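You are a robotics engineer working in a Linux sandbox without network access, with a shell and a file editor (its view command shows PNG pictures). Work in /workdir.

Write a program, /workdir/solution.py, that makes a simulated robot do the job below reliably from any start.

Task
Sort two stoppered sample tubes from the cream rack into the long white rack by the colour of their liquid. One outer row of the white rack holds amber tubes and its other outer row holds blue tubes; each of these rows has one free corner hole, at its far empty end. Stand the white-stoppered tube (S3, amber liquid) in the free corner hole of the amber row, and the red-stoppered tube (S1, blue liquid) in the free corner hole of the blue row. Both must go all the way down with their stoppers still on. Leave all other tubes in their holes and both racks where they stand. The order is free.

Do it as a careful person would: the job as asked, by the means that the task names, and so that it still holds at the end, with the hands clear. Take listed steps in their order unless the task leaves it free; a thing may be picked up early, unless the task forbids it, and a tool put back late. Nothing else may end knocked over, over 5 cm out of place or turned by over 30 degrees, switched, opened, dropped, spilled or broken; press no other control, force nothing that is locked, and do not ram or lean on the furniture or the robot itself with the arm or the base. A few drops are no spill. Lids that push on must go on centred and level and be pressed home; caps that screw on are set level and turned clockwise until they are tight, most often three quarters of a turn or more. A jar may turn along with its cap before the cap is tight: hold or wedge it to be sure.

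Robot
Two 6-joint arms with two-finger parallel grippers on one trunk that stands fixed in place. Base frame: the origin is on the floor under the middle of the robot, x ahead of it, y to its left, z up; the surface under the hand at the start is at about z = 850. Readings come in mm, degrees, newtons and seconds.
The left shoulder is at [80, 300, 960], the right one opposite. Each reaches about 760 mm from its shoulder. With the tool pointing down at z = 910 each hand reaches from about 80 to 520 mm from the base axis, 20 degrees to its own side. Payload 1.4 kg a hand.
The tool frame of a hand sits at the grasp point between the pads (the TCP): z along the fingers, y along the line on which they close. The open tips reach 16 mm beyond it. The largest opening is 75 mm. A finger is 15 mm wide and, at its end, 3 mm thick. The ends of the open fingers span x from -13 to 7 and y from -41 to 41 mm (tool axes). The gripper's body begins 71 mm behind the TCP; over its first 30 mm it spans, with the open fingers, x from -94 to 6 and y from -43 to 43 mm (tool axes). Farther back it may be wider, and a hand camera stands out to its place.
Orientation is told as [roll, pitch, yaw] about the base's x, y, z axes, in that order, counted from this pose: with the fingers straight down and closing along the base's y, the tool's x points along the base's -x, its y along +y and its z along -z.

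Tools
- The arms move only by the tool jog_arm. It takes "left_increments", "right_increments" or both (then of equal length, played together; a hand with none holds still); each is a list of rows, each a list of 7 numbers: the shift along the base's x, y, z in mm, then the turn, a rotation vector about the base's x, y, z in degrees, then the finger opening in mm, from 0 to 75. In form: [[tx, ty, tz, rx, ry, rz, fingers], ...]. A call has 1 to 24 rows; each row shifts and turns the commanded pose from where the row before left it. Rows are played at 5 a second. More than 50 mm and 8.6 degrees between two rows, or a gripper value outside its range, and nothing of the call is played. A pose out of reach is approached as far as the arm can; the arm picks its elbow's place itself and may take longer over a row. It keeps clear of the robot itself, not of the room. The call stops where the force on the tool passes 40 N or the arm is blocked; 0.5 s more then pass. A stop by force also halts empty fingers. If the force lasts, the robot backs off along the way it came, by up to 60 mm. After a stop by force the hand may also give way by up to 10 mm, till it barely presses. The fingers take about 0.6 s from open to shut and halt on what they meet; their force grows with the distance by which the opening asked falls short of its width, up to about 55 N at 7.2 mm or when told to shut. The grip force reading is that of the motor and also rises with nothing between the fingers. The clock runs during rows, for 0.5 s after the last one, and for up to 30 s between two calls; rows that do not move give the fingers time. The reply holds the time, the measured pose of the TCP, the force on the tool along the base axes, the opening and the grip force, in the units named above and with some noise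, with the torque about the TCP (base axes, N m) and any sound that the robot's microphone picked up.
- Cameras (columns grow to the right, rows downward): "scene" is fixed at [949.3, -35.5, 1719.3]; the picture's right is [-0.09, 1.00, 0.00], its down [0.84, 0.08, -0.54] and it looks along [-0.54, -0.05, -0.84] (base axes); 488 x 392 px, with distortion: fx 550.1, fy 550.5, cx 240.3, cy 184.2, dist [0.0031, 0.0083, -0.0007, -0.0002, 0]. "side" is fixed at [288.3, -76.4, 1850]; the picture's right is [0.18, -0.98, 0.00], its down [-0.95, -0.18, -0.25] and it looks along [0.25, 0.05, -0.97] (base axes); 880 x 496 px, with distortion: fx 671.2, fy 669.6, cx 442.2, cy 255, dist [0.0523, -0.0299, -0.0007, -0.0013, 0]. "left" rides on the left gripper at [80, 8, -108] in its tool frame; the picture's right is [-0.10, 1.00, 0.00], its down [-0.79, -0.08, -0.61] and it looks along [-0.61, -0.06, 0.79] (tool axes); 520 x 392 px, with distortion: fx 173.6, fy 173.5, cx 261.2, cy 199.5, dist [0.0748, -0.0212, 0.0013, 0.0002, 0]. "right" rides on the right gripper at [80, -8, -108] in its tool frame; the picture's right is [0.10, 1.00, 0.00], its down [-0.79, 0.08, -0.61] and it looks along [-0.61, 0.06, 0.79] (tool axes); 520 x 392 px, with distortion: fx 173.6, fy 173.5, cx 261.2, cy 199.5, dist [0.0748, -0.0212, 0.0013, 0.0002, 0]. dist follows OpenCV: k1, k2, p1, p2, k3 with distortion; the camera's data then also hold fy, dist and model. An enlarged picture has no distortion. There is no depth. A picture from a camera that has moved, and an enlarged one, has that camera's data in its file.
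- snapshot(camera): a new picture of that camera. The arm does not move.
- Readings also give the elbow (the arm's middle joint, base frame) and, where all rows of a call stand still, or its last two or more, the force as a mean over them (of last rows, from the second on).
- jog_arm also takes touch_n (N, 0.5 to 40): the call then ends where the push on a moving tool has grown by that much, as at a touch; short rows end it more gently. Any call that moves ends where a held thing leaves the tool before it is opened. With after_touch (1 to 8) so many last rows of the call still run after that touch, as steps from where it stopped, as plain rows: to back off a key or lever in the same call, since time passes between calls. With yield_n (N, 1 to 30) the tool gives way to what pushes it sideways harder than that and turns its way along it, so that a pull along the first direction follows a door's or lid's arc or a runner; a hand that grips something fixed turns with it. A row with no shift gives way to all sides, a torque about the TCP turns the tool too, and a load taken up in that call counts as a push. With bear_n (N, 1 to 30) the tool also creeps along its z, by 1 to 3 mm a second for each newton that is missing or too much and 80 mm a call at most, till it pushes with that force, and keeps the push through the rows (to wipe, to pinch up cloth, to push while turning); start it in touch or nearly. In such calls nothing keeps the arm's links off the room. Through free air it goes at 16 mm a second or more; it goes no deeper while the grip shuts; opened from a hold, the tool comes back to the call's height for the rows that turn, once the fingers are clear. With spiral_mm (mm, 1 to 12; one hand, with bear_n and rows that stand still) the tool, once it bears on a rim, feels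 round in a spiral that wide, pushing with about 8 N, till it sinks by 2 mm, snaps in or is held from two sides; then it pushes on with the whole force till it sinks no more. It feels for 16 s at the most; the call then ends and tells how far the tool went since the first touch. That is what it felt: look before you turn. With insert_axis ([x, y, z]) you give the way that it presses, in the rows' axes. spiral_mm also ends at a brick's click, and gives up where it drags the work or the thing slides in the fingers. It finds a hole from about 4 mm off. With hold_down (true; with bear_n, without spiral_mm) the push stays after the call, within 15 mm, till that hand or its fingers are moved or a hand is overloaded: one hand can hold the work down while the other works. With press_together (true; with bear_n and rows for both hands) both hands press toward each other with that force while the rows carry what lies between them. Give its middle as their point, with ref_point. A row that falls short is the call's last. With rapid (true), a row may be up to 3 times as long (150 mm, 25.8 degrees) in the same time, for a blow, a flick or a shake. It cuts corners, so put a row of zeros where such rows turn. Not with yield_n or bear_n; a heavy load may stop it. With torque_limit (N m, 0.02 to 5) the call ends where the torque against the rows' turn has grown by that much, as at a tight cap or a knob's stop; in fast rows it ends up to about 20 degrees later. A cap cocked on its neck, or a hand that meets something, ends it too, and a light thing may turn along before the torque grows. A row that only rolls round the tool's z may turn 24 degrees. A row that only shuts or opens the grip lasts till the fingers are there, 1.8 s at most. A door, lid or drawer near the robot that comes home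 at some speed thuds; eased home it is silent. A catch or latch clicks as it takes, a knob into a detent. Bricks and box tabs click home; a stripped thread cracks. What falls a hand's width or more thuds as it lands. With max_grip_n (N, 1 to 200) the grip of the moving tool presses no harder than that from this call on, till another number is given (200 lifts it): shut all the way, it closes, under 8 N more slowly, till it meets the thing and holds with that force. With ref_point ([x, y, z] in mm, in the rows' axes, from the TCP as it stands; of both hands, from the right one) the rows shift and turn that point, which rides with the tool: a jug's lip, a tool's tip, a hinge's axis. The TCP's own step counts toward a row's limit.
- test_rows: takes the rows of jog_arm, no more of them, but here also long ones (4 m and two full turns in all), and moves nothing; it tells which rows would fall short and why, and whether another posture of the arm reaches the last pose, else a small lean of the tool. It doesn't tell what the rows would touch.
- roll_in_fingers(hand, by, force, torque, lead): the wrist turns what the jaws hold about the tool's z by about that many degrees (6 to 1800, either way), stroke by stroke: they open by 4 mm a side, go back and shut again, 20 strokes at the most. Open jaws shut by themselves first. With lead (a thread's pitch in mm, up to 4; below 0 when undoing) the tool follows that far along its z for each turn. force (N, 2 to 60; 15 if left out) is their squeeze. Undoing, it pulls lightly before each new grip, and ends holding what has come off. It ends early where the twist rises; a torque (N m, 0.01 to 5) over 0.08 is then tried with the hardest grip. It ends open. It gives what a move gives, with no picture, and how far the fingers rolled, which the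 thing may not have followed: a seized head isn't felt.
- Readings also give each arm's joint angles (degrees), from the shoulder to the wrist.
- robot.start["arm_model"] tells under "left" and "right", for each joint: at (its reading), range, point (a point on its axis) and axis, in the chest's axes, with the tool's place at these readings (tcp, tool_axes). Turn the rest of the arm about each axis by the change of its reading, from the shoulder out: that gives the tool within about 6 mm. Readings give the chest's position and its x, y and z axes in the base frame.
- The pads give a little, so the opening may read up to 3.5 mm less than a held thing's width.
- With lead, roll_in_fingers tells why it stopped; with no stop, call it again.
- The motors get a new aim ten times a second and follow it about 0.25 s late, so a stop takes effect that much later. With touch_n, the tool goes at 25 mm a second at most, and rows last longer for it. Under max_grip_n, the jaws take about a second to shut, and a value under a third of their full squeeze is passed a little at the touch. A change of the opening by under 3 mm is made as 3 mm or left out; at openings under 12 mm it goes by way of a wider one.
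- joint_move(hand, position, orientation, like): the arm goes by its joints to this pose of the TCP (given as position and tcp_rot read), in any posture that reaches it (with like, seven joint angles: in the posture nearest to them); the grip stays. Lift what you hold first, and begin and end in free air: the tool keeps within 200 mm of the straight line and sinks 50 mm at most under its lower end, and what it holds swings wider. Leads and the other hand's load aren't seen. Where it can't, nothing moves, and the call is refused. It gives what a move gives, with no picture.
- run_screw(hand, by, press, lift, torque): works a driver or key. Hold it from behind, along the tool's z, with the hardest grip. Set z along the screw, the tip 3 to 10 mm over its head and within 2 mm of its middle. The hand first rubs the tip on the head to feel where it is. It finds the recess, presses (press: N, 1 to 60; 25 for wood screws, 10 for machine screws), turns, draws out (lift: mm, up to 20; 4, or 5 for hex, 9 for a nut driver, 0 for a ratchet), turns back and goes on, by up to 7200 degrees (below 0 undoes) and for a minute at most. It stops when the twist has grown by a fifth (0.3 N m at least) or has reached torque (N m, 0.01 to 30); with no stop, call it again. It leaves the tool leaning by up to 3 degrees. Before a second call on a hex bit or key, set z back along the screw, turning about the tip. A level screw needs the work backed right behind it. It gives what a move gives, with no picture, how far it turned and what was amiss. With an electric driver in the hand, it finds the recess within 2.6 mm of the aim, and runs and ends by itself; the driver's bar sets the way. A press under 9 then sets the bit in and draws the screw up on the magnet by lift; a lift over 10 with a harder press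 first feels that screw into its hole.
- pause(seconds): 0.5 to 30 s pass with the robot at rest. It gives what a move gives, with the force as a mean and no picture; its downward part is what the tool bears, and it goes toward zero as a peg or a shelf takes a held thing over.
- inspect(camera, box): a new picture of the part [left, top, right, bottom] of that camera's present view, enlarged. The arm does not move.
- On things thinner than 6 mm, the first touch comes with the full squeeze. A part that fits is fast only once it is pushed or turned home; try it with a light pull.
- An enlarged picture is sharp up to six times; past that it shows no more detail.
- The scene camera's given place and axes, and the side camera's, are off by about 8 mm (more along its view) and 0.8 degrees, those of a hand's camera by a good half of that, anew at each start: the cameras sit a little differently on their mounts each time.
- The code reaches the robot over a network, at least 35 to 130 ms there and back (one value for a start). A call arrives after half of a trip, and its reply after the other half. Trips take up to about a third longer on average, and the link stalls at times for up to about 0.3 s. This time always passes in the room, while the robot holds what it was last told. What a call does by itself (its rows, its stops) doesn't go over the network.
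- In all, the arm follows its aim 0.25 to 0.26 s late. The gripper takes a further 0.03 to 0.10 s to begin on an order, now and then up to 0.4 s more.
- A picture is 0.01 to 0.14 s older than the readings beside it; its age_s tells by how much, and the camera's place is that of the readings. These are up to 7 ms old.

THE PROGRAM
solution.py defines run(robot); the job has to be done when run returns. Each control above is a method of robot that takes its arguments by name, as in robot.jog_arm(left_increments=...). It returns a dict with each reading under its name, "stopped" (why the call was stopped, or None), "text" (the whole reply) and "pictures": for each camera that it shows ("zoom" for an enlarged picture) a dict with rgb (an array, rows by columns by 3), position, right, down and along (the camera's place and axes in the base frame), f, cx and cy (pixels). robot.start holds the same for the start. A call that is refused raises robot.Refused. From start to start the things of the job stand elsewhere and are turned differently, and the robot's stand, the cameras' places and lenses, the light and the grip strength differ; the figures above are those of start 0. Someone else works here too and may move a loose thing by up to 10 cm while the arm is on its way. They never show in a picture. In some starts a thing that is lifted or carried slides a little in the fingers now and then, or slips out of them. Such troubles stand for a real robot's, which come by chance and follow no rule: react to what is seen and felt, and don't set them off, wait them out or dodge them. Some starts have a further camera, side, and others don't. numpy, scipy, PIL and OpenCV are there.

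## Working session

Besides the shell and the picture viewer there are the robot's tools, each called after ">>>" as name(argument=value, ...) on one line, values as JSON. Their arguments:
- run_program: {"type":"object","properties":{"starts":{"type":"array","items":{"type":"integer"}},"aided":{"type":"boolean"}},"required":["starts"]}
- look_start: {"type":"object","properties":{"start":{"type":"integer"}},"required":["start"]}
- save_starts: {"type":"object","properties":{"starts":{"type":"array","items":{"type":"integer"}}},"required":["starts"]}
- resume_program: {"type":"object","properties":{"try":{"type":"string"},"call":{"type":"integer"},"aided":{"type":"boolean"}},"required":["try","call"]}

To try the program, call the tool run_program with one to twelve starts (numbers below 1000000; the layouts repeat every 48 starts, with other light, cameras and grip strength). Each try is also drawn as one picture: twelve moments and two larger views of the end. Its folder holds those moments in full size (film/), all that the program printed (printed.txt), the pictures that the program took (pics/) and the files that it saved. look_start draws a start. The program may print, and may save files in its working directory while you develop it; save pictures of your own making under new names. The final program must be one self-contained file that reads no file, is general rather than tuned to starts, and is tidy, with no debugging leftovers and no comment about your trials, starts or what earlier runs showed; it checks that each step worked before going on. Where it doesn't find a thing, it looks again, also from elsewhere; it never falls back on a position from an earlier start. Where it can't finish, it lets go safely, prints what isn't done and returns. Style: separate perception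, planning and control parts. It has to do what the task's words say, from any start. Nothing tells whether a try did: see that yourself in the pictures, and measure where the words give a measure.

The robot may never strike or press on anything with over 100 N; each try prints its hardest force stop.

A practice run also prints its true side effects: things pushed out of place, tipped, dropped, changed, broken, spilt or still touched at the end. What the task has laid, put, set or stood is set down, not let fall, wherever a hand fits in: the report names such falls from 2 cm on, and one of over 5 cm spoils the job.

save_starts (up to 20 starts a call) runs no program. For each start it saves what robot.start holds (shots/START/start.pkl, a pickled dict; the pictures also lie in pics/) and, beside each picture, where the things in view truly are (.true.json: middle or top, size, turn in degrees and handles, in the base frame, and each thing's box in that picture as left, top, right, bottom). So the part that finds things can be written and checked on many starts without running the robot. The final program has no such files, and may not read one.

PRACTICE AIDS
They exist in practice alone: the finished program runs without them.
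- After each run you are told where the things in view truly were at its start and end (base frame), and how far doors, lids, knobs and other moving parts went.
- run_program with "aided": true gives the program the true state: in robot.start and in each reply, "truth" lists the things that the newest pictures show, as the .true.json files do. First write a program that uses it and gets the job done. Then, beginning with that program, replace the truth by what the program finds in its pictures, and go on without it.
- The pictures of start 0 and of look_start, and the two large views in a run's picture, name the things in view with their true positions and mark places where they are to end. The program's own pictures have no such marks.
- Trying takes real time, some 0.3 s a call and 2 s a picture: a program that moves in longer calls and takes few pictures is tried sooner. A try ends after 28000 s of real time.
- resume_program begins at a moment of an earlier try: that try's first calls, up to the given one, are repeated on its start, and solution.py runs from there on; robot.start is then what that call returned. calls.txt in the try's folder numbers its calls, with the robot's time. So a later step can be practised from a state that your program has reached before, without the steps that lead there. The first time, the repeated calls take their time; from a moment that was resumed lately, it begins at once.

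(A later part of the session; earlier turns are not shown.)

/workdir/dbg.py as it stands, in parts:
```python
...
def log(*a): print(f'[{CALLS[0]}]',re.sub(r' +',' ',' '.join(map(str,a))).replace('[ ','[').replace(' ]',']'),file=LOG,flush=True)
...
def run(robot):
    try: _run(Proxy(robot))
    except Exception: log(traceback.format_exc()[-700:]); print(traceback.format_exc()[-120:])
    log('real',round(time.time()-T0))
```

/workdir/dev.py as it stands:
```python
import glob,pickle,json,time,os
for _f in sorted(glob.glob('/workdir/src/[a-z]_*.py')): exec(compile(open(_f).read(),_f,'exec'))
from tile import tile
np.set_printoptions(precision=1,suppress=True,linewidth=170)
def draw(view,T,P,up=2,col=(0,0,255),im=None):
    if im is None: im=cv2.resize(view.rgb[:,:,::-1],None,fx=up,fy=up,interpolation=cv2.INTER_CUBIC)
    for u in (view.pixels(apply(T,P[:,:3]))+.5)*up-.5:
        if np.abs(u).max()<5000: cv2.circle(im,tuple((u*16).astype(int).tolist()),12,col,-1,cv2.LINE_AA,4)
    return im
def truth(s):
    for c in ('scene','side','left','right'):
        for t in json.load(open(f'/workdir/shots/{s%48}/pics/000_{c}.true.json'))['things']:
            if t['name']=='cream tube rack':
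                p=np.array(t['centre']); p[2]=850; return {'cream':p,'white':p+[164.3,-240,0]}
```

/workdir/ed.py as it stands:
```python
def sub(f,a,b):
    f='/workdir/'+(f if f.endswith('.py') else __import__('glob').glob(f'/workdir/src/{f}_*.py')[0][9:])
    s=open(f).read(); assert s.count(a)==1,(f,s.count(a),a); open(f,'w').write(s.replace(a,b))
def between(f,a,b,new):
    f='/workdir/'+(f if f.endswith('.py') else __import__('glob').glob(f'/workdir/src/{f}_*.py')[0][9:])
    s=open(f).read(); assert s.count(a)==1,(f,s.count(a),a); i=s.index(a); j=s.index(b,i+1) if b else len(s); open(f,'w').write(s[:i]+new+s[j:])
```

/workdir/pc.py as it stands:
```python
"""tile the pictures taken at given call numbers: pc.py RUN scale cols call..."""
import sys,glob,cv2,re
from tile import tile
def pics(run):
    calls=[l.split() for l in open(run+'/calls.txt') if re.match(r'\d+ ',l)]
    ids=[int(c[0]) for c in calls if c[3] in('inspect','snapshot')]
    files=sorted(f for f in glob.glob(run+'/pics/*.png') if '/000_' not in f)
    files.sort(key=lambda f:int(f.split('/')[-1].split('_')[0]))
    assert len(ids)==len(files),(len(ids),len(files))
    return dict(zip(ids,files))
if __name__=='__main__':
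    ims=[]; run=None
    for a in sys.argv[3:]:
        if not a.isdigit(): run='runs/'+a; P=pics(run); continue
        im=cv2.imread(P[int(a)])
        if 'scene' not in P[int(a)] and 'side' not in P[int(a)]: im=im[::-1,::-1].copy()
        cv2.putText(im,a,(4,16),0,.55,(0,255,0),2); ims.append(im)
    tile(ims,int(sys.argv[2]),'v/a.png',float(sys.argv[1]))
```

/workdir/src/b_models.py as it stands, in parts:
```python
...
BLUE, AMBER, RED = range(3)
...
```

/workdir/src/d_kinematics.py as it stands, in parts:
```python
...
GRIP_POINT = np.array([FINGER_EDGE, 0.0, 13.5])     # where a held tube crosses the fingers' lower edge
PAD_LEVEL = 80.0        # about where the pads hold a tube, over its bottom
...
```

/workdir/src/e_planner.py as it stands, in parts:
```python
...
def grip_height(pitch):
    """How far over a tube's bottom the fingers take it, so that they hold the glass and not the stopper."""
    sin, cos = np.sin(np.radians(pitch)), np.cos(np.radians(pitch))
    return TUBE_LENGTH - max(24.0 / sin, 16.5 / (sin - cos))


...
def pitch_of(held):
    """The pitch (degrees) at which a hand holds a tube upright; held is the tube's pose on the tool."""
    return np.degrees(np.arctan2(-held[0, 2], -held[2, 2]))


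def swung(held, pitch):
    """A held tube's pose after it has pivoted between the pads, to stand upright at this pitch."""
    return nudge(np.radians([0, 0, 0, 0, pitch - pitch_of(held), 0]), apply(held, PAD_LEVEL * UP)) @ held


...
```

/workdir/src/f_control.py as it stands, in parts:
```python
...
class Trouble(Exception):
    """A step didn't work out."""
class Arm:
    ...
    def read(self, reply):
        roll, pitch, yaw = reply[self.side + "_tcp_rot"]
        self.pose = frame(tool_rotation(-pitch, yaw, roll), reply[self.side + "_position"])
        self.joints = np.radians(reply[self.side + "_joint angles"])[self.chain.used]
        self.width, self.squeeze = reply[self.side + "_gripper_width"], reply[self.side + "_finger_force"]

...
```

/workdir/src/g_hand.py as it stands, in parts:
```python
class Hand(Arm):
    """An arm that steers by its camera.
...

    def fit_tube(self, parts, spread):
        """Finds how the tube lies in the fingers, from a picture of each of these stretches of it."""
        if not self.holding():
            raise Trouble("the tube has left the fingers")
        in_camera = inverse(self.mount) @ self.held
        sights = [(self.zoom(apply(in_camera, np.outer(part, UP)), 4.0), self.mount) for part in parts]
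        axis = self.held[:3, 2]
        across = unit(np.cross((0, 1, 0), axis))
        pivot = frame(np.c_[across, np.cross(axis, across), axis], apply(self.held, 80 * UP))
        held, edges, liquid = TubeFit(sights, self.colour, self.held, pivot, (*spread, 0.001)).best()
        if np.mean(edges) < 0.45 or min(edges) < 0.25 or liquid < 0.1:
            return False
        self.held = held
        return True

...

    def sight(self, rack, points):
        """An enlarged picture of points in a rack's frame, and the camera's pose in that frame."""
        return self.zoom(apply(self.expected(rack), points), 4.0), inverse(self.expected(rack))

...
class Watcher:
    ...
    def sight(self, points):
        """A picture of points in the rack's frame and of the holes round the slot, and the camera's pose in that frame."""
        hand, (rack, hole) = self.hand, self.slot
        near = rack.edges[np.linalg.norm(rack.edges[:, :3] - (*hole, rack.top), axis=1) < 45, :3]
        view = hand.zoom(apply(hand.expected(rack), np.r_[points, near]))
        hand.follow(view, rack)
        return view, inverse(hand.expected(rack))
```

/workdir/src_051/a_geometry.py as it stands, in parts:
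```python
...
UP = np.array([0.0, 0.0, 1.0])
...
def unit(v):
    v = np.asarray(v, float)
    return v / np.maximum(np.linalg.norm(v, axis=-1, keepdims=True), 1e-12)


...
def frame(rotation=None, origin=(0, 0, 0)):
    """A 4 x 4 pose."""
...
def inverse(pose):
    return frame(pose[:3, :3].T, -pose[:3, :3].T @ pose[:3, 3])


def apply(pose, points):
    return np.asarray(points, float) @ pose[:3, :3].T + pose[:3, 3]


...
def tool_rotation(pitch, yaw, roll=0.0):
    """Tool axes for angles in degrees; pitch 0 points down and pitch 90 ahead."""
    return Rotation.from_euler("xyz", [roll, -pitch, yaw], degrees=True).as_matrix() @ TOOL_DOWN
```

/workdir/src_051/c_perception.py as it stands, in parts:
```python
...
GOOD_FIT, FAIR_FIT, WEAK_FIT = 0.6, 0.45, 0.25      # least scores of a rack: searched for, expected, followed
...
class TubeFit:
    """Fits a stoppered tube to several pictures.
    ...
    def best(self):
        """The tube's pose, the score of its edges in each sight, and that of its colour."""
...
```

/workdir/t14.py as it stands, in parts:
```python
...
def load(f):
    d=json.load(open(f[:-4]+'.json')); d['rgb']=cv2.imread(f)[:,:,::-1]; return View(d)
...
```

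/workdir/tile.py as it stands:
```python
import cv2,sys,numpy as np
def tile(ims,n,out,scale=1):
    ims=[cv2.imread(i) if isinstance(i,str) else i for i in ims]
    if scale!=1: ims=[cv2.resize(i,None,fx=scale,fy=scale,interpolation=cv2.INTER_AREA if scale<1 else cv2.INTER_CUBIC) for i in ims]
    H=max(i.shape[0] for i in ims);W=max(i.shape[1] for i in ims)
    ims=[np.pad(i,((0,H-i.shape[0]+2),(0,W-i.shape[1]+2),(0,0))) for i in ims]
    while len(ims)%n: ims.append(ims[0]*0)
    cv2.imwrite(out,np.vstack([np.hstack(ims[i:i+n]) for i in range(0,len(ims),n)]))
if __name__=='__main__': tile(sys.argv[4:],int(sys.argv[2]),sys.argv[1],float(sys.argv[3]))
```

```bash
cd /workdir && cat > t23.py <<'E'
from t14 import *
import pickle,re
def setup(run,side):
    s=int(run.split('start')[1]); st=pickle.load(open(f'shots/{s%48}/start.pkl','rb'))
    class R: start=st
    h=Hand(R,side); m=re.search(rf'mount {side} True \[(.*)\]',open(f'runs/{run}/log.txt').read()).group(1)
    h.mount=frame(h.mount[:3,:3],np.array(m.split(),float)); return h,pics('runs/'+run)
def nominal(pitch):
    b=np.array([600,0,0.]); R=tool_rotation(pitch,0)
    return inverse(frame(R,b+grip_height(pitch)*UP-R@GRIP_POINT))@frame(None,b)
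def fit(h,views,held,spread,colour):
    axis=held[:3,2]; across=unit(np.cross((0,1,0),axis))
    pivot=frame(np.c_[across,np.cross(axis,across),axis],apply(held,80*UP))
    f=TubeFit([(v,h.mount) for v in views],colour,held,pivot,(*spread,0.001)); return f.best()
ENDS=(1.5,.5,.7,.005,.025)
if __name__=='__main__':
    h,P=setup('053_start37','left'); held=nominal(66)
    held=fit(h,[load(P[61])],held,(2,1,6,.03,.08),BLUE)[0]; held=fit(h,[load(P[62]),load(P[63])],held,ENDS,BLUE)[0]
    for c in (93,96,99,102,105,108,111,117,123):
        V=[load(P[c]),load(P[c+1])]; out=[]
        t=time.time()
        for d in (0,3,6,9):
            r=fit(h,V,swung(held,pitch_of(held)+d),ENDS,BLUE); out.append(r)
        print(c,[(round(pitch_of(r[0]),1),(100*np.array(r[1])).astype(int).tolist()) for r in out],round(time.time()-t,1))
        r2=fit(h,V,swung(held,pitch_of(held)+2),(1.5,.5,1.0,.005,.06),BLUE)
        held=max(out,key=lambda r:sum(r[1]))[0]; print('     ->',round(pitch_of(held),1),apply(held,80*UP),' wide',round(pitch_of(r2[0]),1),100*np.array(r2[1])//1)
E
python t23.py | sed 's/np.float64//g'
```

```text
93 [((66.9), [83, 75]), ((67.9), [83, 75]), ((69.8), [74, 74]), ((71.8), [54, 77])] 0.7
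     -> 67.9 [-2.4  0.1  9.9]  wide 67.7 [83. 74.]
96 [((70.4), [84, 71]), ((71.7), [86, 75]), ((72.6), [87, 76]), ((75.2), [66, 79])] 0.7
     -> 72.6 [-2.5  0.   9.9]  wide 71.8 [86. 75.]
99 [((75.5), [88, 75]), ((76.1), [87, 75]), ((77.0), [85, 75]), ((80.3), [53, 80])] 0.7
     -> 75.5 [-2.2  0.   9.4]  wide 76.1 [87. 75.]
102 [((78.0), [57, 72]), ((80.5), [87, 73]), ((82.1), [89, 73]), ((83.0), [77, 74])] 0.7
     -> 82.1 [-1.9 -0.   8.8]  wide 81.2 [91. 72.]
105 [((84.4), [79, 71]), ((85.7), [83, 73]), ((86.2), [81, 71]), ((88.5), [56, 66])] 0.6
     -> 85.7 [-1.8  0.   8.8]  wide 85.8 [82. 73.]
108 [((88.3), [72, 74]), ((88.8), [74, 73]), ((89.9), [73, 73]), ((92.1), [52, 54])] 0.6
     -> 88.8 [-1.8  0.2  8.8]  wide 88.9 [73. 72.]
111 [((90.6), [71, 75]), ((91.3), [74, 71]), ((92.6), [73, 69]), ((95.2), [52, 56])] 0.6
     -> 90.6 [-1.9  0.1  8.9]  wide 91.2 [74. 72.]
117 [((92.6), [70, 76]), ((93.6), [74, 74]), ((94.6), [78, 70]), ((96.8), [59, 54])] 0.6
     -> 93.6 [-1.6  0.1  8.5]  wide 93.5 [74. 74.]
123 [((96.7), [74, 76]), ((97.2), [74, 75]), ((97.7), [74, 70]), ((99.0), [74, 51])] 0.6
     -> 96.7 [-1.8  0.1  8.8]  wide 97.3 [74. 75.]
```

```bash
cd /workdir && cat > t24.py <<'E'
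from t23 import *
def it(h,V,held,spread,colour):
    out=[]
    for _ in range(4):
        b=pitch_of(held); held,e,l=fit(h,V,held,spread,colour); out.append((round(float(pitch_of(held)),1),(100*np.array(e)).astype(int).tolist(),round(float(l),2)))
        if abs(pitch_of(held)-b)<1: break
    return held,out
h,P=setup('053_start37','left'); held=nominal(66)
for p0 in (66,73,85,100,110):
  for sp in (.08,.2,.3):
    r,o=it(h,[load(P[141])],swung(held,p0),(2,1,6,.03,sp),BLUE); print(p0,sp,o,apply(r,80*UP))
for p0 in (54,66,80,95):
  for sp in (.08,.2,.3):
    r,o=it(h,[load(P[61])],swung(held,p0),(2,1,6,.03,sp),BLUE); print(p0,sp,o,apply(r,80*UP))
h,P=setup('053_start5','right'); held=nominal(72)
held,o=it(h,[load(P[322])],held,(2,1,6,.03,.2),AMBER); print(o)
for c in (323,331,334,337,340,343,362,370,391,394,397,400,403,406,409,412,431):
    held,o=it(h,[load(P[c]),load(P[c+1])],held,(1.2,.5,1,.005,.06),AMBER); print(c,o,apply(held,80*UP))
E
python t24.py
```

```text
66 0.08 [(66.0, [54], 0.88)] [ 0.2 -0.4 11. ]
66 0.2 [(65.9, [54], 0.87)] [ 0.2 -0.6 10.6]
66 0.3 [(99.1, [68], 0.67), (98.7, [73], 0.68)] [-1.9  0.2  9.5]
73 0.08 [(67.0, [54], 0.84), (66.3, [55], 0.86)] [ 0.  -0.5 11.5]
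73 0.2 [(66.0, [54], 0.87), (65.7, [54], 0.86)] [ 0.3 -0.5 10.7]
73 0.3 [(98.6, [72], 0.69), (98.3, [75], 0.69)] [-2.1  0.1  9.9]
85 0.08 [(96.3, [71], 0.74), (97.1, [69], 0.73)] [-2.8 -0.1 11.4]
85 0.2 [(99.0, [71], 0.67), (98.3, [75], 0.7)] [-2.2  0.1  9.9]
85 0.3 [(99.1, [71], 0.67), (98.8, [73], 0.68)] [-1.9  0.2  9.4]
100 0.08 [(99.2, [71], 0.66)] [-1.6  0.2  9. ]
100 0.2 [(98.2, [74], 0.7), (97.9, [72], 0.71)] [-2.4  0.1 10.4]
100 0.3 [(98.4, [75], 0.69), (98.3, [75], 0.69)] [-2.1  0.1 10. ]
110 0.08 [(100.1, [68], 0.65), (99.1, [71], 0.67)] [-1.7  0.2  9.1]
110 0.2 [(99.6, [69], 0.66), (99.0, [72], 0.67)] [-1.7  0.2  9.2]
110 0.3 [(98.5, [71], 0.69), (98.3, [73], 0.69)] [-2.2  0.1  9.9]
54 0.08 [(63.3, [79], 0.78), (65.0, [80], 0.75), (65.4, [80], 0.75)] [-2.5 -0.  10. ]
54 0.2 [(65.4, [79], 0.74), (65.5, [80], 0.75)] [-2.5 -0.  10.1]
54 0.3 [(65.5, [79], 0.74), (65.5, [80], 0.75)] [-2.5 -0.  10.1]
66 0.08 [(65.5, [80], 0.74)] [-2.5 -0.  10. ]
66 0.2 [(65.4, [80], 0.75)] [-2.5 -0.  10. ]
66 0.3 [(65.4, [80], 0.74)] [-2.5 -0.  10. ]
80 0.08 [(69.1, [76], 0.74), (65.9, [80], 0.75), (65.5, [80], 0.74)] [-2.6 -0.  10.1]
80 0.2 [(65.7, [79], 0.74), (65.5, [80], 0.74)] [-2.5 -0.  10. ]
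80 0.3 [(65.6, [79], 0.74), (65.5, [80], 0.74)] [-2.5 -0.  10. ]
95 0.08 [(78.6, [61], 0.64), (68.7, [76], 0.75), (65.9, [80], 0.75), (65.6, [80], 0.74)] [-2.6 -0.  10.1]
95 0.2 [(66.4, [76], 0.74), (65.4, [80], 0.74)] [-2.5 -0.  10. ]
95 0.3 [(66.2, [76], 0.73), (65.4, [80], 0.74)] [-2.5 -0.  10. ]
[(71.8, [76], 0.54)]
323 [(72.6, [68, 82], 0.59)] [ 3.2 -0.2 13.4]
331 [(69.6, [70, 82], 0.3), (69.4, [70, 82], 0.3)] [ 3.9 -0.3 13.1]
334 [(69.4, [70, 82], 0.29)] [ 3.9 -0.3 13.1]
337 [(69.4, [72, 81], 0.25)] [ 3.9 -0.3 13.1]
340 [(65.0, [70, 82], 0.17), (65.0, [70, 82], 0.17)] [ 3.9 -0.3 13.7]
343 [(66.9, [69, 82], 0.07), (66.9, [68, 82], 0.07)] [ 4.  -0.4 13.4]
362 [(66.9, [63, 85], 0.52)] [ 4.  -0.3 13.5]
370 [(63.8, [68, 80], 0.38), (64.4, [68, 84], 0.35)] [ 4.  -0.3 14. ]
391 [(64.4, [72, 75], 0.37)] [ 3.6 -0.3 14.4]
394 [(68.1, [69, 77], 0.36), (68.2, [69, 78], 0.37)] [ 3.6 -0.1 14.4]
397 [(72.4, [70, 81], 0.48), (72.5, [71, 81], 0.48)] [ 3.8  0.1 13.8]
400 [(74.6, [71, 81], 0.5), (74.7, [71, 82], 0.5)] [ 3.7  0.1 13.8]
403 [(78.2, [72, 84], 0.43), (78.3, [73, 84], 0.43)] [ 3.9  0.1 13.4]
406 [(79.7, [71, 81], 0.5), (79.8, [71, 81], 0.5)] [ 3.9  0.1 13.3]
409 [(83.6, [66, 80], 0.47), (83.9, [67, 78], 0.47)] [ 4.3  0.1 12.1]
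412 [(87.2, [53, 73], 0.4), (87.6, [55, 72], 0.4)] [ 4.3  0.1 11.6]
431 [(84.9, [64, 84], 0.56), (84.7, [64, 84], 0.57)] [ 5.3  0.  12.3]
```

```bash
cd /workdir && python - <<'E'
from ed import *
between('g','''        axis = self.held[:3, 2]
        across = unit(np.cross((0, 1, 0), axis))
        pivot''','''    def sight(self, rack, points):''','''        held = self.held
        for _ in range(3):
            start, axis = held, held[:3, 2]
            across = unit(np.cross((0, 1, 0), axis))
            pivot = frame(np.c_[across, np.cross(axis, across), axis], apply(start, PAD_LEVEL * UP))
            held, edges, _ = TubeFit(sights, self.colour, start, pivot, (*spread, 0.001)).best()
            if abs(pitch_of(held) - pitch_of(start)) < 1.0:
                break
        if np.mean(edges) < least or min(edges) < 0.3:
            return False
        self.held = held
        return True

    def measure_tube(self, afresh=False):
        """Measures the held tube by its two ends, after a view of all of it if it may lie far off."""
        ends = ((75, 118), (-14, 30)), (1.2, 0.5, 1.0, 0.005, 0.05)
        if not afresh and self.fit_tube(*ends, least=GOOD_FIT):
            return
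        if not (self.fit_tube(((-35, 130),), (2.0, 1.0, 5.0, 0.025, 0.25)) and self.fit_tube(*ends)):
            raise Trouble("the tube doesn't show between the fingers")

''')
sub('g','def fit_tube(self, parts, spread):','def fit_tube(self, parts, spread, least=FAIR_FIT):')
E
grep -v "  tube\|  tri\|TROUBLE the .* camera" runs/053_start27/log.txt | awk '/>> place/{n++} n>=2' | cut -c1-190 | grep -v "held" | head -70
```

```text
[347] >> place
[351] r white [0.36, 0.91] tip [-362.5 -74.1 86.1] lean [40.2 6.2] lead [1.1 -1.1 -3.5] w 11.5 spare 19 place [796.5 -65.3 853.8] tilt [0.8 1.7 0.]
[358] l white [0.63, 1.0] grip pt [-295.1 349.2 236.3] pitch 65.0 lead [1.6 -2.5 -3.9] w 26.6 spare 22 place [782.4 -50.3 847.9] tilt [0.8 -0. 0.]
[358] placing right 151 p98 a0 now 83 spare 9 rel 41
[358] >> swing
[401] << swing None
[404] r white [0.38, 0.87] tip [-374.7 -80.3 93.8] lean [50.2 10.9] lead [-1.4 -2.1 4.3] w 11.5 spare 25 place [796.6 -65.2 854.6] tilt [0.8 2. 0.]
[404] >> align
[406] r white [0.97] tip [-182.3 -49.9 65.6] lean [33. 8.7] lead [2.8 -1. -6.4] w 11.5 spare 20 
[434] << align None
[434] placing right 107 p95 a0 now 95 spare 13 rel 36
[447] M -6.0 g dz -8.7 z 12.7 off [0. 0.] g [1. 0.] tip [-0.1 0.] aim [0 0] in [-12.4 -12.7 80.] sp 11 [75. 69.] [3 96 80]
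[454] M -5.6 g dz -5.9 z 6.9 off [0.1 0.4] g [0.7 0.1] tip [0.1 0.4] aim [0 0] in [-12.4 -12.7 80.] sp 13 [69. 75.] [11 81 95]
[461] M -3.3 g dz -4.3 z 2.5 off [-0.3 0.5] g [0.5 0.3] tip [-0.4 0.5] aim [0 0] in [-12.4 -12.7 80.1] sp 14 [61. 65.] [10 95 82]
[461] << hover None
[468] M -3.7 g dz -4.3 z -1.5 off [0.3 -0.2] g [0.4 0.] tip [0.3 -0.5] aim [0. 0.] in [-12.4 -12.7 80.1] sp 15 [61. 65.] [3 80 96]
[475] M -2.2 g dz 0.6 z -0.7 off [0.7 0.5] g [0.5 0.3] tip [0.7 0.2] aim [0. 0.] in [-12.4 -12.7 80.1] sp 15 [64. 59.] [3 96 81]
[482] M -2.2 - dz -2.2 z -3.1 off [0.5 0.6] g [0.4 0.4] tip [0.4 0.1] aim [0. 0.] in [-12.4 -12.7 80.] sp 16 [63. 64.] [0 81 95]
[489] M 0.0 g dz -0.6 z -4.7 off [0.4 -0.7] g [0.1 -0.6] tip [0.2 -1.4] aim [0. 0.] in [-12.5 -12.7 80.] sp 16 [60. 63.] [6 95 82]
[496] M 0.0 g dz -0.1 z -5.0 off [-0.1 0.5] g [-0.3 0.4] tip [-0.4 -0.5] aim [0. 0.] in [-12.5 -12.6 79.9] sp 16 [66. 61.] [14 82 95]
[503] M -2.2 g dz -2.1 z -6.0 off [-0.1 0.1] g [-0.2 -0.1] tip [-0.4 -0.9] aim [0. 0.] in [-12.5 -12.6 80.] sp 17 [65. 59.] [14 95 82]
[510] M -2.2 g dz -0.2 z -5.7 off [0.1 0.8] g [-0.4 0.5] tip [-0.2 -0.3] aim [0. 0.] in [-12.5 -12.7 80.3] sp 17 [66. 64.] [3 81 96]
[517] M -2.2 - dz -0.1 z -5.6 off [0.2 0.4] g [-0.4 0.] tip [-0.2 -0.8] aim [0. 0.] in [-12.5 -12.7 80.2] sp 17 [61. 66.] [7 96 82]
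[524] M -2.2 - dz -0.2 z -6.0 off [0.7 0.3] g [-0.3 -0.2] tip [0.3 -0.9] aim [0. 0.] in [-12.5 -12.7 80.6] sp 17 [61. 67.] [3 82 97]
[531] M 9.6 - dz 2.8 z -4.7 off [-0.2 0.7] g [-0.5 0.2] tip [-0.6 -0.8] aim [-0.1 -0.1] in [-12.5 -12.7 80.4] sp 17 [60. 59.] [12 95 82]
[538] M 0.0 g dz 0.1 z -4.3 off [0.8 -1.3] g [0.6 -1.6] tip [0.1 -2.7] aim [-0.1 -0.1] in [-12.5 -12.7 80.3] sp 16 [65. 60.] [7 82 95]
[545] M 0.0 g dz -0.2 z -5.1 off [-0.1 0.6] g [-0.2 0.1] tip [-0.9 -0.9] aim [-0.1 -0.1] in [-12.5 -12.7 80.1] sp 16 [60. 61.] [7 94 82]
[552] M -2.2 g dz -3.4 z -7.1 off [0.1 -0.5] g [0.2 -0.8] tip [-0.8 -1.9] aim [-0.1 -0.1] in [-12.6 -12.7 80.4] sp 17 [56. 65.] [4 83 95]
[559] M -2.2 g dz -1.0 z -8.3 off [-0.3 0.1] g [-0.2 -0.4] tip [-1.3 -1.3] aim [-0.1 -0.1] in [-12.6 -12.7 80.4] sp 17 [66. 58.] [8 96 82]
[559] << descend True
[566] M -6.0 g dz -3.4 z -11.2 off [-0.2 -0.] g [-0.1 -0.3] tip [-1.2 -1.5] aim [-0.1 -0.1] in [-12.6 -12.7 80.2] sp 17 [65. 65.] [8 82 97]
[573] M -6.0 g dz -7.3 z -19.0 off [-0. -0.] g [0.2 -0.2] tip [-1.1 -1.5] aim [-0.1 -0.1] in [-12.6 -12.7 80.2] sp 18 [61. 62.] [34 96 82]
[580] M -6.0 g dz -6.7 z -25.2 off [-1. 0.2] g [-0.7 -0.] tip [-2. -1.2] aim [-0.1 -0.1] in [-12.6 -12.7 80.3] sp 19 [52. 56.] [20 82 97]
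[587] M -2.4 g dz -2.9 z -28.1 off [0.2 -0.] g [0.1 -0.3] tip [-0.8 -1.5] aim [-0.1 -0.1] in [-12.6 -12.7 80.3] sp 19 [58. 57.] [17 98 80]
[587] << descend True
[587] << descend True
[591] l white [1.03] grip pt [-299.4 343.5 245.2] pitch 65.4 lead [2.4 1.3 -3.8] w 26.6 spare 19 
[591] << place None
[594] r white [0.48, 1.03] grip pt [-247.9 22. 176.4] pitch 48.6 lead [-1.4 -1.5 4.4] w 26.3 spare 51 place [795.1 -60.6 856.3] tilt [-0.2 1.6 0.]
[595] standing [0. -0.2 -22.3]
[598] r white [0.55, 1.03] grip pt [-254.4 -18.2 180.7] pitch 44.5 lead [2. -0.4 -8.1] w 26.3 spare 27 place [796.6 -61.4 853.7] tilt [0.5 1.2 0.]
[599] standing [0. -0.2 -21.7]
[599] TROUBLE S3 (amber, white stopper) isn't seen all the way down in its hole None
[604] models [0.91]
[604] search side cream None (array([628.3, 189.5, 834.6]), array([0.2, 0. , 0.4]))
[606] models [0.82, 0.75, 0.67, 0.71]
[606] search side white None (array([792.4, -49.5, 840.4]), array([0.1, -0.4, 0.6]))
[611] l cream [0.87, 0.89] grip pt [-337.7 271.1 131.9] pitch 43.5 lead [1.1 0.4 -3.1] w 26.6 spare 57 place [624.1 191. 848.2] tilt [1. -0.4 0.]
[614] l cream [0.86, 0.9] grip pt [-318.6 327. 125.6] pitch 42.7 lead [0.6 -0.7 -0.1] w 26.6 spare 60 place [622.5 192.2 849.1] tilt [1. -0.2 0.]
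[614] glass [0.79, -0.01, 0.4, 0.03, 0.1, 0.03, -0.03, -0.02, 0.73, -0.07, 0.67, 0.07]
[614] glass [0.43, 0.04, 0.18, 0.19, 0.23, 0.06, -0.02, 0.16, 0.76, -0.04, 0.69, -0.05]
[614] contents [[-13.0, -65.0], [13.0, -13.0], [13.0, 39.0]] {}
[617] r white [0.48, 1.04] grip pt [-242. 4.1 168.8] pitch 42.6 lead [1.4 1.3 -8.5] w 26.3 spare 25 place [794.8 -57.3 855.1] tilt [0.2 1.9 0.]
[618] standing None
[621] r white [0.55, 1.04] grip pt [-255. -12.9 182.4] pitch 44.4 lead [1.5 -0.2 -7.9] w 26.3 spare 27 place [796.5 -60.6 853.9] tilt [0.4 1.3 0.]
[622] standing None
[622] TROUBLE a sample isn't seen in either rack None
[627] models [0.91]
[627] search side cream None (array([628.3, 189.5, 834.7]), array([0.2, 0. , 0.4]))
[629] models [0.82, 0.75, 0.67, 0.71]
[629] search side white None (array([792.4, -49.5, 840.4]), array([0.1, -0.3, 0.6]))
[634] l cream [0.88, 0.89] grip pt [-334. 277.7 129.] pitch 43.7 lead [1. 0.3 -4.] w 26.6 spare 59 place [623.7 190.1 848.] tilt [1.1 -0.4 0.]
[637] l cream [0.87, 0.89] grip pt [-320.2 325.7 123.8] pitch 42.4 lead [0.4 -0.5 -0.3] w 26.6 spare 61 place [622.7 193. 849.3] tilt [1.1 -0.2 0.]
[637] glass [0.69, -0.04, 0.39, 0.06, 0.11, 0.02, 0.08, -0.01, 0.74, -0.07, 0.7, 0.08]
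[637] glass [0.45, 0.06, 0.2, 0.2, 0.18, -0.01, 0.01, 0.18, 0.73, -0.03, 0.71, -0.02]
[637] contents [[-13.0, -65.0], [13.0, -13.0], [13.0, 39.0]] {}
[640] r white [0.51, 1.04] grip pt [-241.4 5.1 171.8] pitch 42.8 lead [1.1 1.4 -8.1] w 26.3 spare 24 place [794.8 -57.5 855.] tilt [0.2 1.8 0.]
[641] standing [0.1 -0.3 -2.6]
[644] r white [0.56, 1.03] grip pt [-255.5 -14.3 178.8] pitch 44.3 lead [1.6 -0.3 -7.3] w 26.3 spare 29 place [796.5 -61.6 853.7] tilt [0.5 1.3 0.]
[645] standing None
```

```bash
cd /workdir && ls; ls runs | tr '\n' ' ' | cut -c1-2500; grep -l "pickle.load" *.py; for s in 31 35 5; do grep "placing\|standing" runs/053_start$s/log.txt | cut -c1-100 | head -8; grep -B3 "<< place" runs/053_start$s/log.txt | grep " M " | cut -c1-150;  grep " M " runs/053_start$s/log.txt | tail -1 | cut -c1-150; done
```

```text
__pycache__
an1.py
an3.py
cal11.pkl
cal8.pkl
dbg.py
dev.py
e1.py
e10.py
e2.py
e3.py
e4.py
e5.py
e6.py
e7.py
e8.py
e9.py
ed.py
exp1.py
exp10.py
exp11.py
exp12.py
exp13.py
exp2.py
exp3.py
exp4.py
exp5.py
exp6.py
exp7.py
exp8.py
exp9.py
exp_base.py
expb.py
expr.py
fr.py
geo1.py
geo2.py
geo3.py
geo_c.pkl
geo_init.pkl
geo_w.pkl
kin.py
lg.py
lm.py
m.sh
mk.sh
mont.py
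pc.py
pics
plot.py
runs
shots
solution.py
solution_dbg_bak.py
src
src_032
src_048
src_051
start0
summ.py
t1.py
t10.py
t11.py
t12.py
t13.py
t14.py
t15.py
t16.py
t17.py
t18.py
t19.py
t2.py
t20.py
t21.py
t22.py
t23.py
t24.py
t3.py
t30.py
t31.py
t32.py
t33.py
t34.py
t4.py
t40.py
t41.py
t42.py
t43.py
t44.py
t45.py
t46.py
t47.py
t48.py
t49.py
t5.py
t50.py
t51.py
t52.py
t53.py
t54.py
t6.py
t7.py
t8.py
t9.py
t_fit.py
t_scan.py
tile.py
trk.py
v
vz.py
x_lift.py
x_play.py
003_start0 004_start0 005_start9 006_start11 006_start8 007_start11 008_start0 009_start0 010_start9 011_start9 012_start9 013_start9 014_start9 015_start9 016_start9 017_start9 018_start9 019_start9 020_start0 020_start13 020_start2 020_start7 021_start0 021_start12 021_start13 021_start17 021_start2 021_start26 021_start29 021_start30 021_start36 021_start4 021_start7 021_start9 022_start0 022_start12 022_start26 022_start4 022_start7 022_start9 023_start0 023_start12 023_start26 023_start29 023_start30 023_start4 024_start12 024_start4 025_start0 025_start12 025_start26 025_start4 026_start0 026_start12 026_start26 026_start4 027_start12 028_start12 029_start12 030_start12 031_start12 032_start0 032_start1 032_start10 032_start12 032_start13 032_start2 032_start3 032_start30 032_start6 032_start7 032_start8 032_start9 033_start3 033_start8 034_start3 035_start3 036_start1 036_start2 036_start3 037_start1 037_start3 037_start8 037_start9 038_start9 039_start1 040_start1 040_start3 040_start8 040_start9 041_start0 041_start1 041_start2 041_start3 041_start4 041_start6 041_start8 041_start9 042_start6 043_start6 044_start6 045_start6 046_start6 047_start6 048_start0 048_start17 048_start3 048_start4 048_start6 048_start7 049_start7 050_start10 050_start11 050_start12 050_start13 050_start26 050_start29 050_start30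 050_start31 050_start32 050_start35 050_start36 050_start39 051_start1 051_start27 051_start31 051_start35 051_start37 051_start39 051_start5 052_start1 052_start12 052_start3 052_start35 052_start39 052_start5 053_start27 053_start31 053_start35 053_start37 053_start5 
an3.py
geo1.py
geo2.py
geo3.py
mont.py
summ.py
t1.py
t10.py
t11.py
t12.py
t15.py
t19.py
t2.py
t20.py
t21.py
t23.py
t3.py
t30.py
t32.py
t33.py
t34.py
t41.py
t42.py
t43.py
t44.py
t53.py
t54.py
t6.py
t7.py
t8.py
t9.py
t_fit.py
t_scan.py
[75] placing left 8 p69 a8 now 69 spare 25 rel 12
[85] placing left 7 p69 a8 now 69 spare 27 rel 12
[178] standing [0. -0.2 1.4]
[221] placing right 60 p82 a0 now 82 spare 11 rel 22
[238] placing right 55 p80 a0 now 80 spare 10 rel 20
[340] standing [-0.1 0.2 1.3]
[172] M -2.6 g dz -2.1 z -52.8 off [0.1 -0.4] g [0.2 -0.5] tip [0.2 -0.3] aim [0. 0.] in [-9.8 -0.1 84.5] sp 51 [68. 77.] [88 71]
[334] M -2.2 g dz -6.8 z -45.2 off [-0.1 -1.3] g [0.3 -1.1] tip [-0.5 -2.1] aim [0. 0.] in [-10.2 -11.6 86.7] sp 23 [65. 74.] [49 81]
[334] M -2.2 g dz -6.8 z -45.2 off [-0.1 -1.3] g [0.3 -1.1] tip [-0.5 -2.1] aim [0. 0.] in [-10.2 -11.6 86.7] sp 23 [65. 74.] [49 81]
[68] placing right 12 p76 a0 now 76 spare 29 rel 12
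[92] placing right 13 p77 a0 now 77 spare 28 rel 12
[181] standing [-0. -0.1 0.8]
[225] placing right 33 p80 a0 now 80 spare 23 rel 20
[256] placing right 38 p81 a0 now 81 spare 18 rel 20
[391] standing [-0. -0.3 1.4]
[175] M -6.0 g dz -8.8 z -54.0 off [0.5 -1.1] g [0.6 -1.4] tip [0.7 -1.1] aim [0. 0.] in [-12.2 -5.7 83.2] sp 45 [59. 82.] [61 64]
[383] M -3.6 g dz -4.2 z -45.9 off [-0.9 -0.5] g [-0.7 -0.8] tip [-0.8 -0.6] aim [-0.1 -0.1] in [-9.3 -7.3 86.6] sp 33 [37. 88.] [74 90]
[383] M -3.6 g dz -4.2 z -45.9 off [-0.9 -0.5] g [-0.7 -0.8] tip [-0.8 -0.6] aim [-0.1 -0.1] in [-9.3 -7.3 86.6] sp 33 [37. 88.] [74 90]
[69] placing right 46 p86 a0 now 79 spare 20 rel 7
[143] placing right 39 p90 a0 now 90 spare 25 rel 3
[285] standing [-0.1 0.4 1.4]
[328] placing right 112 p92 a0 now 72 spare 11 rel 32
[367] placing right 109 p92 a0 now 66 spare 12 rel 32
[436] placing right 115 p94 a0 now 72 spare 10 rel 29
[279] M -2.8 g dz -4.2 z -65.2 off [-0.5 0.8] g [-0.3 0.9] tip [-0.9 0.7] aim [0. 0.] in [-14.1 -5.9 89.4] sp 37 [66. 69.] [71 46]
[279] M -2.8 g dz -4.2 z -65.2 off [-0.5 0.8] g [-0.3 0.9] tip [-0.9 0.7] aim [0. 0.] in [-14.1 -5.9 89.4] sp 37 [66. 69.] [71 46]
```

```bash
cd /workdir && grep -h -B1 "standing" runs/05[0-3]_*/log.txt | grep -v "^--" | sed 's/moved.*//; s/\[[0-9]*\] *//' | paste - - | grep tube | awk '{printf "%s | ", $0} NR%3==0{print ""}' | sed 's/standing//g; s/tube//g' | cut -c1-170; python pc.py 0.6 4 053_start27 595 599 618 641 053_start35 181 391 053_start31 178 340
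```

```text
 [66.] 0.84 	 [0. -0.1 -0.] |  [71.] 0.0 	 [-0.1 0. 0.4] |  [69.] 0.69 	 [0.2 0. 1.8] | 
 [70.] 0.0 	 [0. -0.3 1.3] |  [71.] 0.6 	 [-0.1 -0.1 1.7] |  [62.] 0.0 	 [-0.2 0.3 1.3] | 
 [68.] 0.78 	 [0. 0.2 1.1] |  [66.] 0.0 	 [-0.1 0. 0.3] |  [70.] 0.84 	 [0.1 0.2 0.6] | 
 [67.] 0.0 	 [-0. 0.1 0.4] |  [60.] 0.86 	 [0.1 0.2 -0.1] |  [63.] 0.0 	 [0. -0.2 0.7] | 
 [77.] 0.77 	 [-0.1 -0. 0.5] |  [54.] 0.0 	 [-0.2 -0.2 0.4] |  [75.] 0.81 	 [-0. 0.1 1.2] | 
 [52.] 0.0 	 [-0.1 0.2 0.3] |  [73.] 0.67 	 [-0.1 0. 1.4] |  [56.] 0.0 	 [-0. 0. 0.1] | 
 [75.] 0.81 	 [0.1 -0.2 0.7] |  [57.] 0.0 	 [-0. -0.2 1.3] |  [72.] 0.67 	 [-0.1 0. 1.5] | 
 [60.] 0.0 	 [0.1 0.2 1.3] |  [73.] 0.82 	 [0.1 0.3 0.9] |  [59.] 0.0 	 [-0. -0.1 0.5] | 
 [75.] 0.76 	 [0. -0.2 1.7] |  [51.] 0.0 	 [-0.1 0.1 0.5] |  [76.] 0.76 	 [0.1 0.3 1.5] | 
 [35.] 0.0 	 [-0. -0.2 0.2] |  [74.] 0.84 	 [-0.2 -0.1 0.5] |  [67.] 0.0 	 [-0.1 0.2 0.4] | 
 [76.] 0.87 	 [-0. 0.1 0.5] |  [70.] 0.87 	 [0.1 0.1 1.] |  [35.] 0.0 	 [0. -0.2 -22.3] | 
 [35.] 0.0 	 [0. -0.2 -21.7] |  [33.] 0.0 	 None |  [31.] 0.0 	 None | 
 [35.] 0.0 	 [0.1 -0.3 -2.6] |  [31.] 0.0 	 None |  [56.] 0.0 	 [0.1 -0.6 25.7] | 
 [36.] 0.0 	 [0. -0.2 -21.8] |  [32.] 0.0 	 None |  [32.] 0.0 	 None | 
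 [76.] 0.77 	 [0. -0.2 1.4] |  [54.] 0.0 	 [-0.1 0.2 1.3] |  [72.] 0.82 	 [-0. -0.1 0.8] | 
 [51.] 0.0 	 [-0. -0.3 1.4] |  [75.] 0.78 	 [-0.1 0.4 1.4] | 
```

View /workdir/v/a.png

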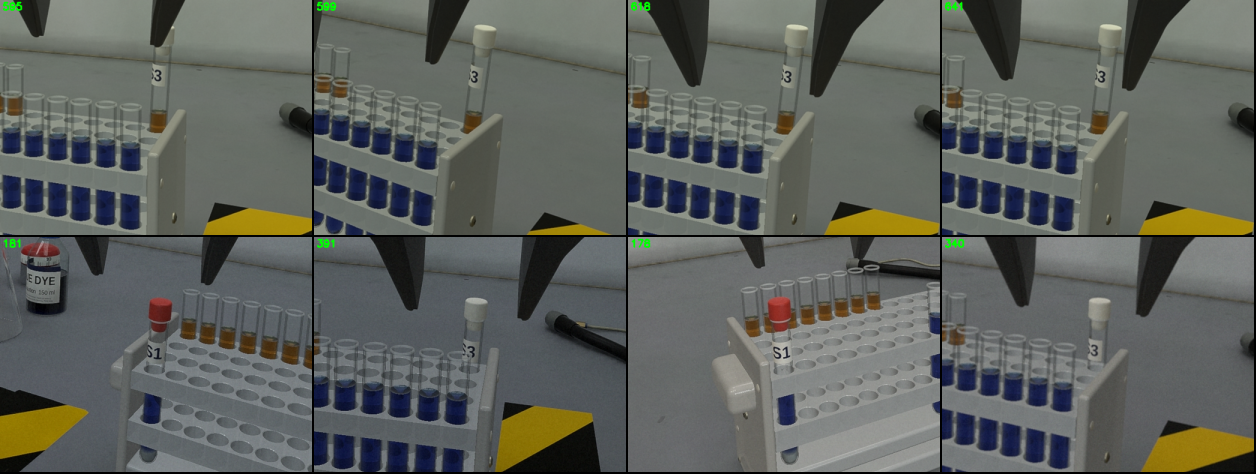

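```bash
cd /workdir && grep -B1 "standing" runs/05[0-2]_*/log.txt | grep "tube \[35"; grep -n "release\|def place" src/h_skills.py | head
```

```text
runs/051_start35/log.txt-[372]  tube [35.] 0.0 moved tip [-0. -0.2 0.2] top [-0.1 -0.7 0.1]
68:        return self.rack.seat + release_height(self.hand, self.slot, self.hand.held, self.aside)
182:def place(hand, other, slot):
```

```bash
cd /workdir && python pc.py 1 2 051_start35 371 372
```

```text
(no output)
```

View /workdir/v/a.png

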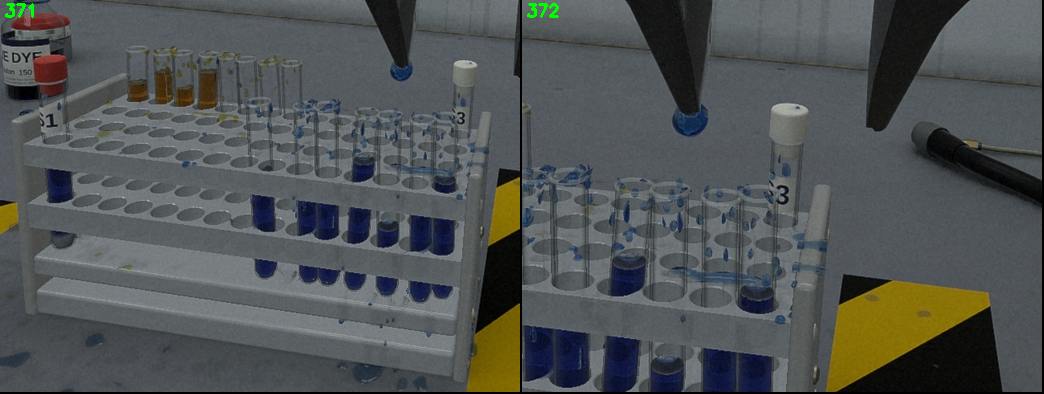

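```bash
cd /workdir && grep -l "left the fingers" runs/0[2-5]*/log.txt; grep -h "TROUBLE" runs/04[1-9]*/log.txt runs/05*/log.txt | sed 's/.*TROUBLE//; s/\[.*//; s/None//' | sort | uniq -c; ls runs/053_start27; cat runs/053_start27/printed.txt | head; sed -n 347,440p src/c_perception.py
```

```text
      1  S3 (amber, white stopper) isn't seen all the way down in its hole 
      8  a sample isn't seen in either rack 
      1  neither hand reaches both holes 
      4  the fingers don't close lightly on the glass 
      1  the left arm was stopped: stopped in row 7 (left hand): the held thing left the tool; the commanded pose is now the measured one 
     18  the left camera doesn't see the white rack where it should be 
      1  the right arm was stopped: stopped in row 1 (right hand): the force on the tool passed its limit at 40 N (the readings are from after the stop); the commanded pose is now the measured one 
      1  the right arm was stopped: stopped in row 11 (right hand): the held thing left the tool; the commanded pose is now the measured one 
      1  the right camera doesn't see the cream rack where it should be 
     41  the right camera doesn't see the white rack where it should be 
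      4  the tube doesn't come to rest over its hole 
     12  the tube doesn't show between the fingers 
      9  the two cameras don't agree on the tube 
calls.txt
film
film.png
log.txt
pics
printed.txt
solution.py
S3 (amber, white stopper) isn't seen all the way down in its hole
a sample isn't seen in either rack
a sample isn't seen in either rack
a sample isn't seen in either rack
a sample isn't seen in either rack
S1 (blue, red stopper) is in its hole
S3 (amber, white stopper) is NOT in its hole
def hole_evidence(view, rack, pose, hole):
    """How much a hole seems to hold a tube, a stopper, and each colour (all about 0 to 1)."""
    foot = np.r_[hole, rack.seat]
    eye = inverse(pose)[:3, 3]
    tube = pose @ frame(None, foot)
    side = np.cross(UP, unit((eye - foot) * (1, 1, 0)))
    glass = [line_samples(x * side + 62 * UP, x * side + 98 * UP, 3.0) for x in (-5.7, 5.7)]
    glass += [ring_samples(0, 0, TUBE_LENGTH, 5.8, 20)]
    stopper = tube_edges(eye - foot)
    leans = [frame(turn((a, b, 0))) for a, b in itertools.product(np.linspace(-0.027, 0.027, 7), repeat=2)]
    shapes = []
    for edges in (np.vstack(glass), stopper[stopper[:, 2] > 92]):
        outlines = (view.outline(tube @ lean, edges) for lean in leans)
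        shapes.append(max((sample(view.field, pixels) * doubled(normals)).sum(1).mean() for pixels, normals in outlines))
    liquid = foot + [x * side + z * UP for x in (-3, 0, 3) for z in range(12, 52, 3)]
    liquid = liquid[~rack.hidden(liquid, eye, by_tubes=False)]
    head = foot + [x * side + z * UP for x in (-3, 0, 3) for z in (103, 106, 109)]
    blue, amber, _ = sample(view.colours, view.pixels(apply(pose, liquid))).sum(0) / max(len(liquid), 6)
    return *shapes, blue, amber, sample(view.colours, view.pixels(apply(pose, head)))[:, RED].mean()


def read_rack(sights, rack):
    """The holes that hold a tube, and of those the hole of each sample that is seen, by its liquid's colour.

    Each sight is a view and the rack's pose in it; a tube behind an empty hole misleads only one of them.
    """
    holes = [tuple(hole) for hole in rack.holes.reshape(-1, 2)]
    evidence = np.array([[hole_evidence(view, rack, pose, hole) for hole in holes] for view, pose in sights])
    glass, (_, stopper, blue, amber, red) = evidence[..., 0].min(0), evidence.mean(0).T
    likeness = {BLUE: stopper + 0.5 * red + 0.3 * blue, AMBER: stopper - 0.5 * red + 0.3 * amber}
    samples = {colour: holes[scores.argmax()] for colour, scores in likeness.items()
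               if scores.max() > 0.5 and (red[scores.argmax()] > 0.4) == (colour == BLUE)}
    return [hole for hole, score in zip(holes, glass) if score > 0.33 or hole in samples.values()], samples


class HoleCentre:
    """Where a hole's middle is felt to be, against where it is seen, from the places that a tube takes in it."""

    def __init__(self, likeliest=(0, 0)):
        self.grid = np.stack(np.meshgrid(*[np.arange(-2.5, 2.55, 0.1)] * 2, indexing="ij"), -1)
        self.belief = np.exp(-0.5 * ((self.grid - likeliest) ** 2).sum(-1) / 0.6 ** 2)

    def note(self, place, nearest, farthest):
        """Takes in that the middle lies within this range of distances from a place."""
        distance = np.linalg.norm(self.grid - place, axis=-1)
        self.belief *= 0.05 + np.exp(-0.5 * ((distance - np.clip(distance, nearest, farthest)) / 0.3) ** 2)
        self.belief /= self.belief.max()

    def aim(self):
        return self.grid.reshape(-1, 2)[ndimage.gaussian_filter(self.belief, 4.0).argmax()]


def enlarge(robot, camera, lens, points, margin=8.0):
    """An enlarged picture of points that are given in the camera's frame; lens is any whole view of that camera."""
    pixels = np.clip(lens.pixels(points), 0, lens.size)
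    low, high = pixels.min(0) - margin, pixels.max(0) + margin
    half = lens.size / 2 * np.clip(((high - low) / lens.size).max(), 1 / 6, 1)
    middle = np.clip((low + high) / 2, half, lens.size - half)
    box = [*map(float, middle - half), *map(float, middle + half)]
    return View(robot.inspect(camera=camera, box=box)["pictures"]["zoom"])


def best_model(view, models, pose, swing):
    """Fits each model of a rack, either way round if there are several: the best score, its model and its pose."""
    ways = [pose @ frame(turn(half_turns * np.pi * UP)) for half_turns in range(len(models))]
    fits = [(rack, *fit_rack(view, rack, way, swing)) for rack, way in itertools.product(models, ways)]
    rack, pose, score = max(fits, key=lambda fit: fit[2])
    return score, rack, pose


def search_rack(robot, camera, whole, models):
    """Looks for a rack all over a camera's whole view: its score, the model that fits, and its pose in the camera."""
    best = (0.0, None, None)
    for _, guess in scan_table(whole, models[0], 3):
        guess = inverse(whole.pose) @ guess
        view = enlarge(robot, camera, whole, apply(guess, models[0].corners))
        swing = min(12.0 / np.linalg.norm(guess[:3, 3]), 0.04)
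        best = max(best, best_model(view, models, guess, swing), key=lambda entry: entry[0])
        if best[0] > GOOD_FIT:
            break
    return best


def find_rack(robot, cameras, models):
    """The place on the table of the rack that one of these models fits, by the fixed cameras; None if unseen."""
    best_score, best_place = 0.5, None
    for camera in cameras:
        whole = View(robot.snapshot(camera=camera)["pictures"][camera])
        score, _, pose = search_rack(robot, camera, whole, models)
        if score > best_score:
            best_score, best_place = score, standing(whole.pose @ pose)
        if score > GOOD_FIT:
            break
    return best_place
```

```bash
cd /workdir && for f in $(grep -l "held thing left" runs/0*/log.txt); do echo $f; grep -B5 -m1 "held thing left" $f | cut -c1-170; done
```

```text
runs/020_start7/log.txt
[29] l cream [0.86] grip pt [-1.2 -0.2 77.6] pitch 69.6 lead [0.5 -0.5 -3.6] w 29.9 spare 321 
[31] l cream [0.84] grip pt [0.3 -0.2 74.8] pitch 69.8 lead [0.2 -0.9 -4.9] w 29.9 spare 323 
[33] l cream [0.85] grip pt [0.3 -0.2 73.2] pitch 69.8 lead [-0.1 -1.2 -4.7] w 29.9 spare 324 
[34] grip 11.6
[35] l cream [0.86] grip pt [0.3 -1. 73.1] pitch 69.8 lead [-0.3 -0.7 -4.6] w 11.6 spare 324 
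[37] STOPPED stopped in row 3 (left hand): the held thing left the tool; the commanded pose is now the measured one
runs/041_start6/log.txt
[46] >> draw_out
[48] l [0.78] tip [0.5 0.1 -41.6] lean [-0.3 0.] lead [1.2 -0.3 5.9] w 12.0 spare 342
[48] C 11.0 g dz 14.2 z -41.6 off [0.4 0.1] g [0.1 0.1] aim [0 0] in [-11. -0.4 82.6] sp 343 None
[50] l [0.76] tip [0.2 0.1 -30.7] lean [-0.4 -0.1] lead [1. -0.1 6.2] w 12.0 spare 335
[50] C 11.0 g dz 10.4 z -30.7 off [0.2 0.1] g [-0.4 -0.] aim [0 0] in [-11. -0.4 82.6] sp 336 None
[51] STOPPED stopped in row 7 (left hand): the held thing left the tool; the commanded pose is now the measured one
runs/044_start6/log.txt
[421.5, 328.2, 951.5] [0.9, 1.1, -2.1] 30.2 0.0 None []
[421.6, 328.0, 952.8] [-0.2, 0.5, 0.0] 12.0 4.1 None []
[421.3, 327.7, 963.1] [0.1, -0.1, -3.4] 12.0 4.4 None []
[420.9, 327.8, 976.3] [0.1, 0.5, 0.4] 0.0 5.6 stopped in row 5 (left hand): the held thing left the tool; the commanded pose is now the measured one ['heard: pop']
runs/045_start6/log.txt
69s z-0 w12.0 F4.9 | 71s z-0 w12.0 F5.1 | 72s z-0 w12.0 F5.1 | 73s z-0 w12.0 F4.8 | 75s z4 w12.0 F5.3 | 76s z11 w12.0 F4.2 | 78s z19 w11.7 F5.4 | 80s z27 w11.7 F5.7 | 81s
runs/051_start5/log.txt
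[514] TROUBLE the right camera doesn't see the white rack where it should be [0.14, 0.02, 0.03]
[518] r white [0.13, 0.4, 0.44, 0.45, 0.45] tip [-18.4 -18.3 16.4] lean [1.5 -0.8] lead [1.1 3.8 -13.] w 11.2 spare 12 
[518] << align None
[518] placing right 134 p98 a0 now 94 spare 9 rel 38
[518] >> swing
[519] STOPPED stopped in row 11 (right hand): the held thing left the tool; the commanded pose is now the measured one
```

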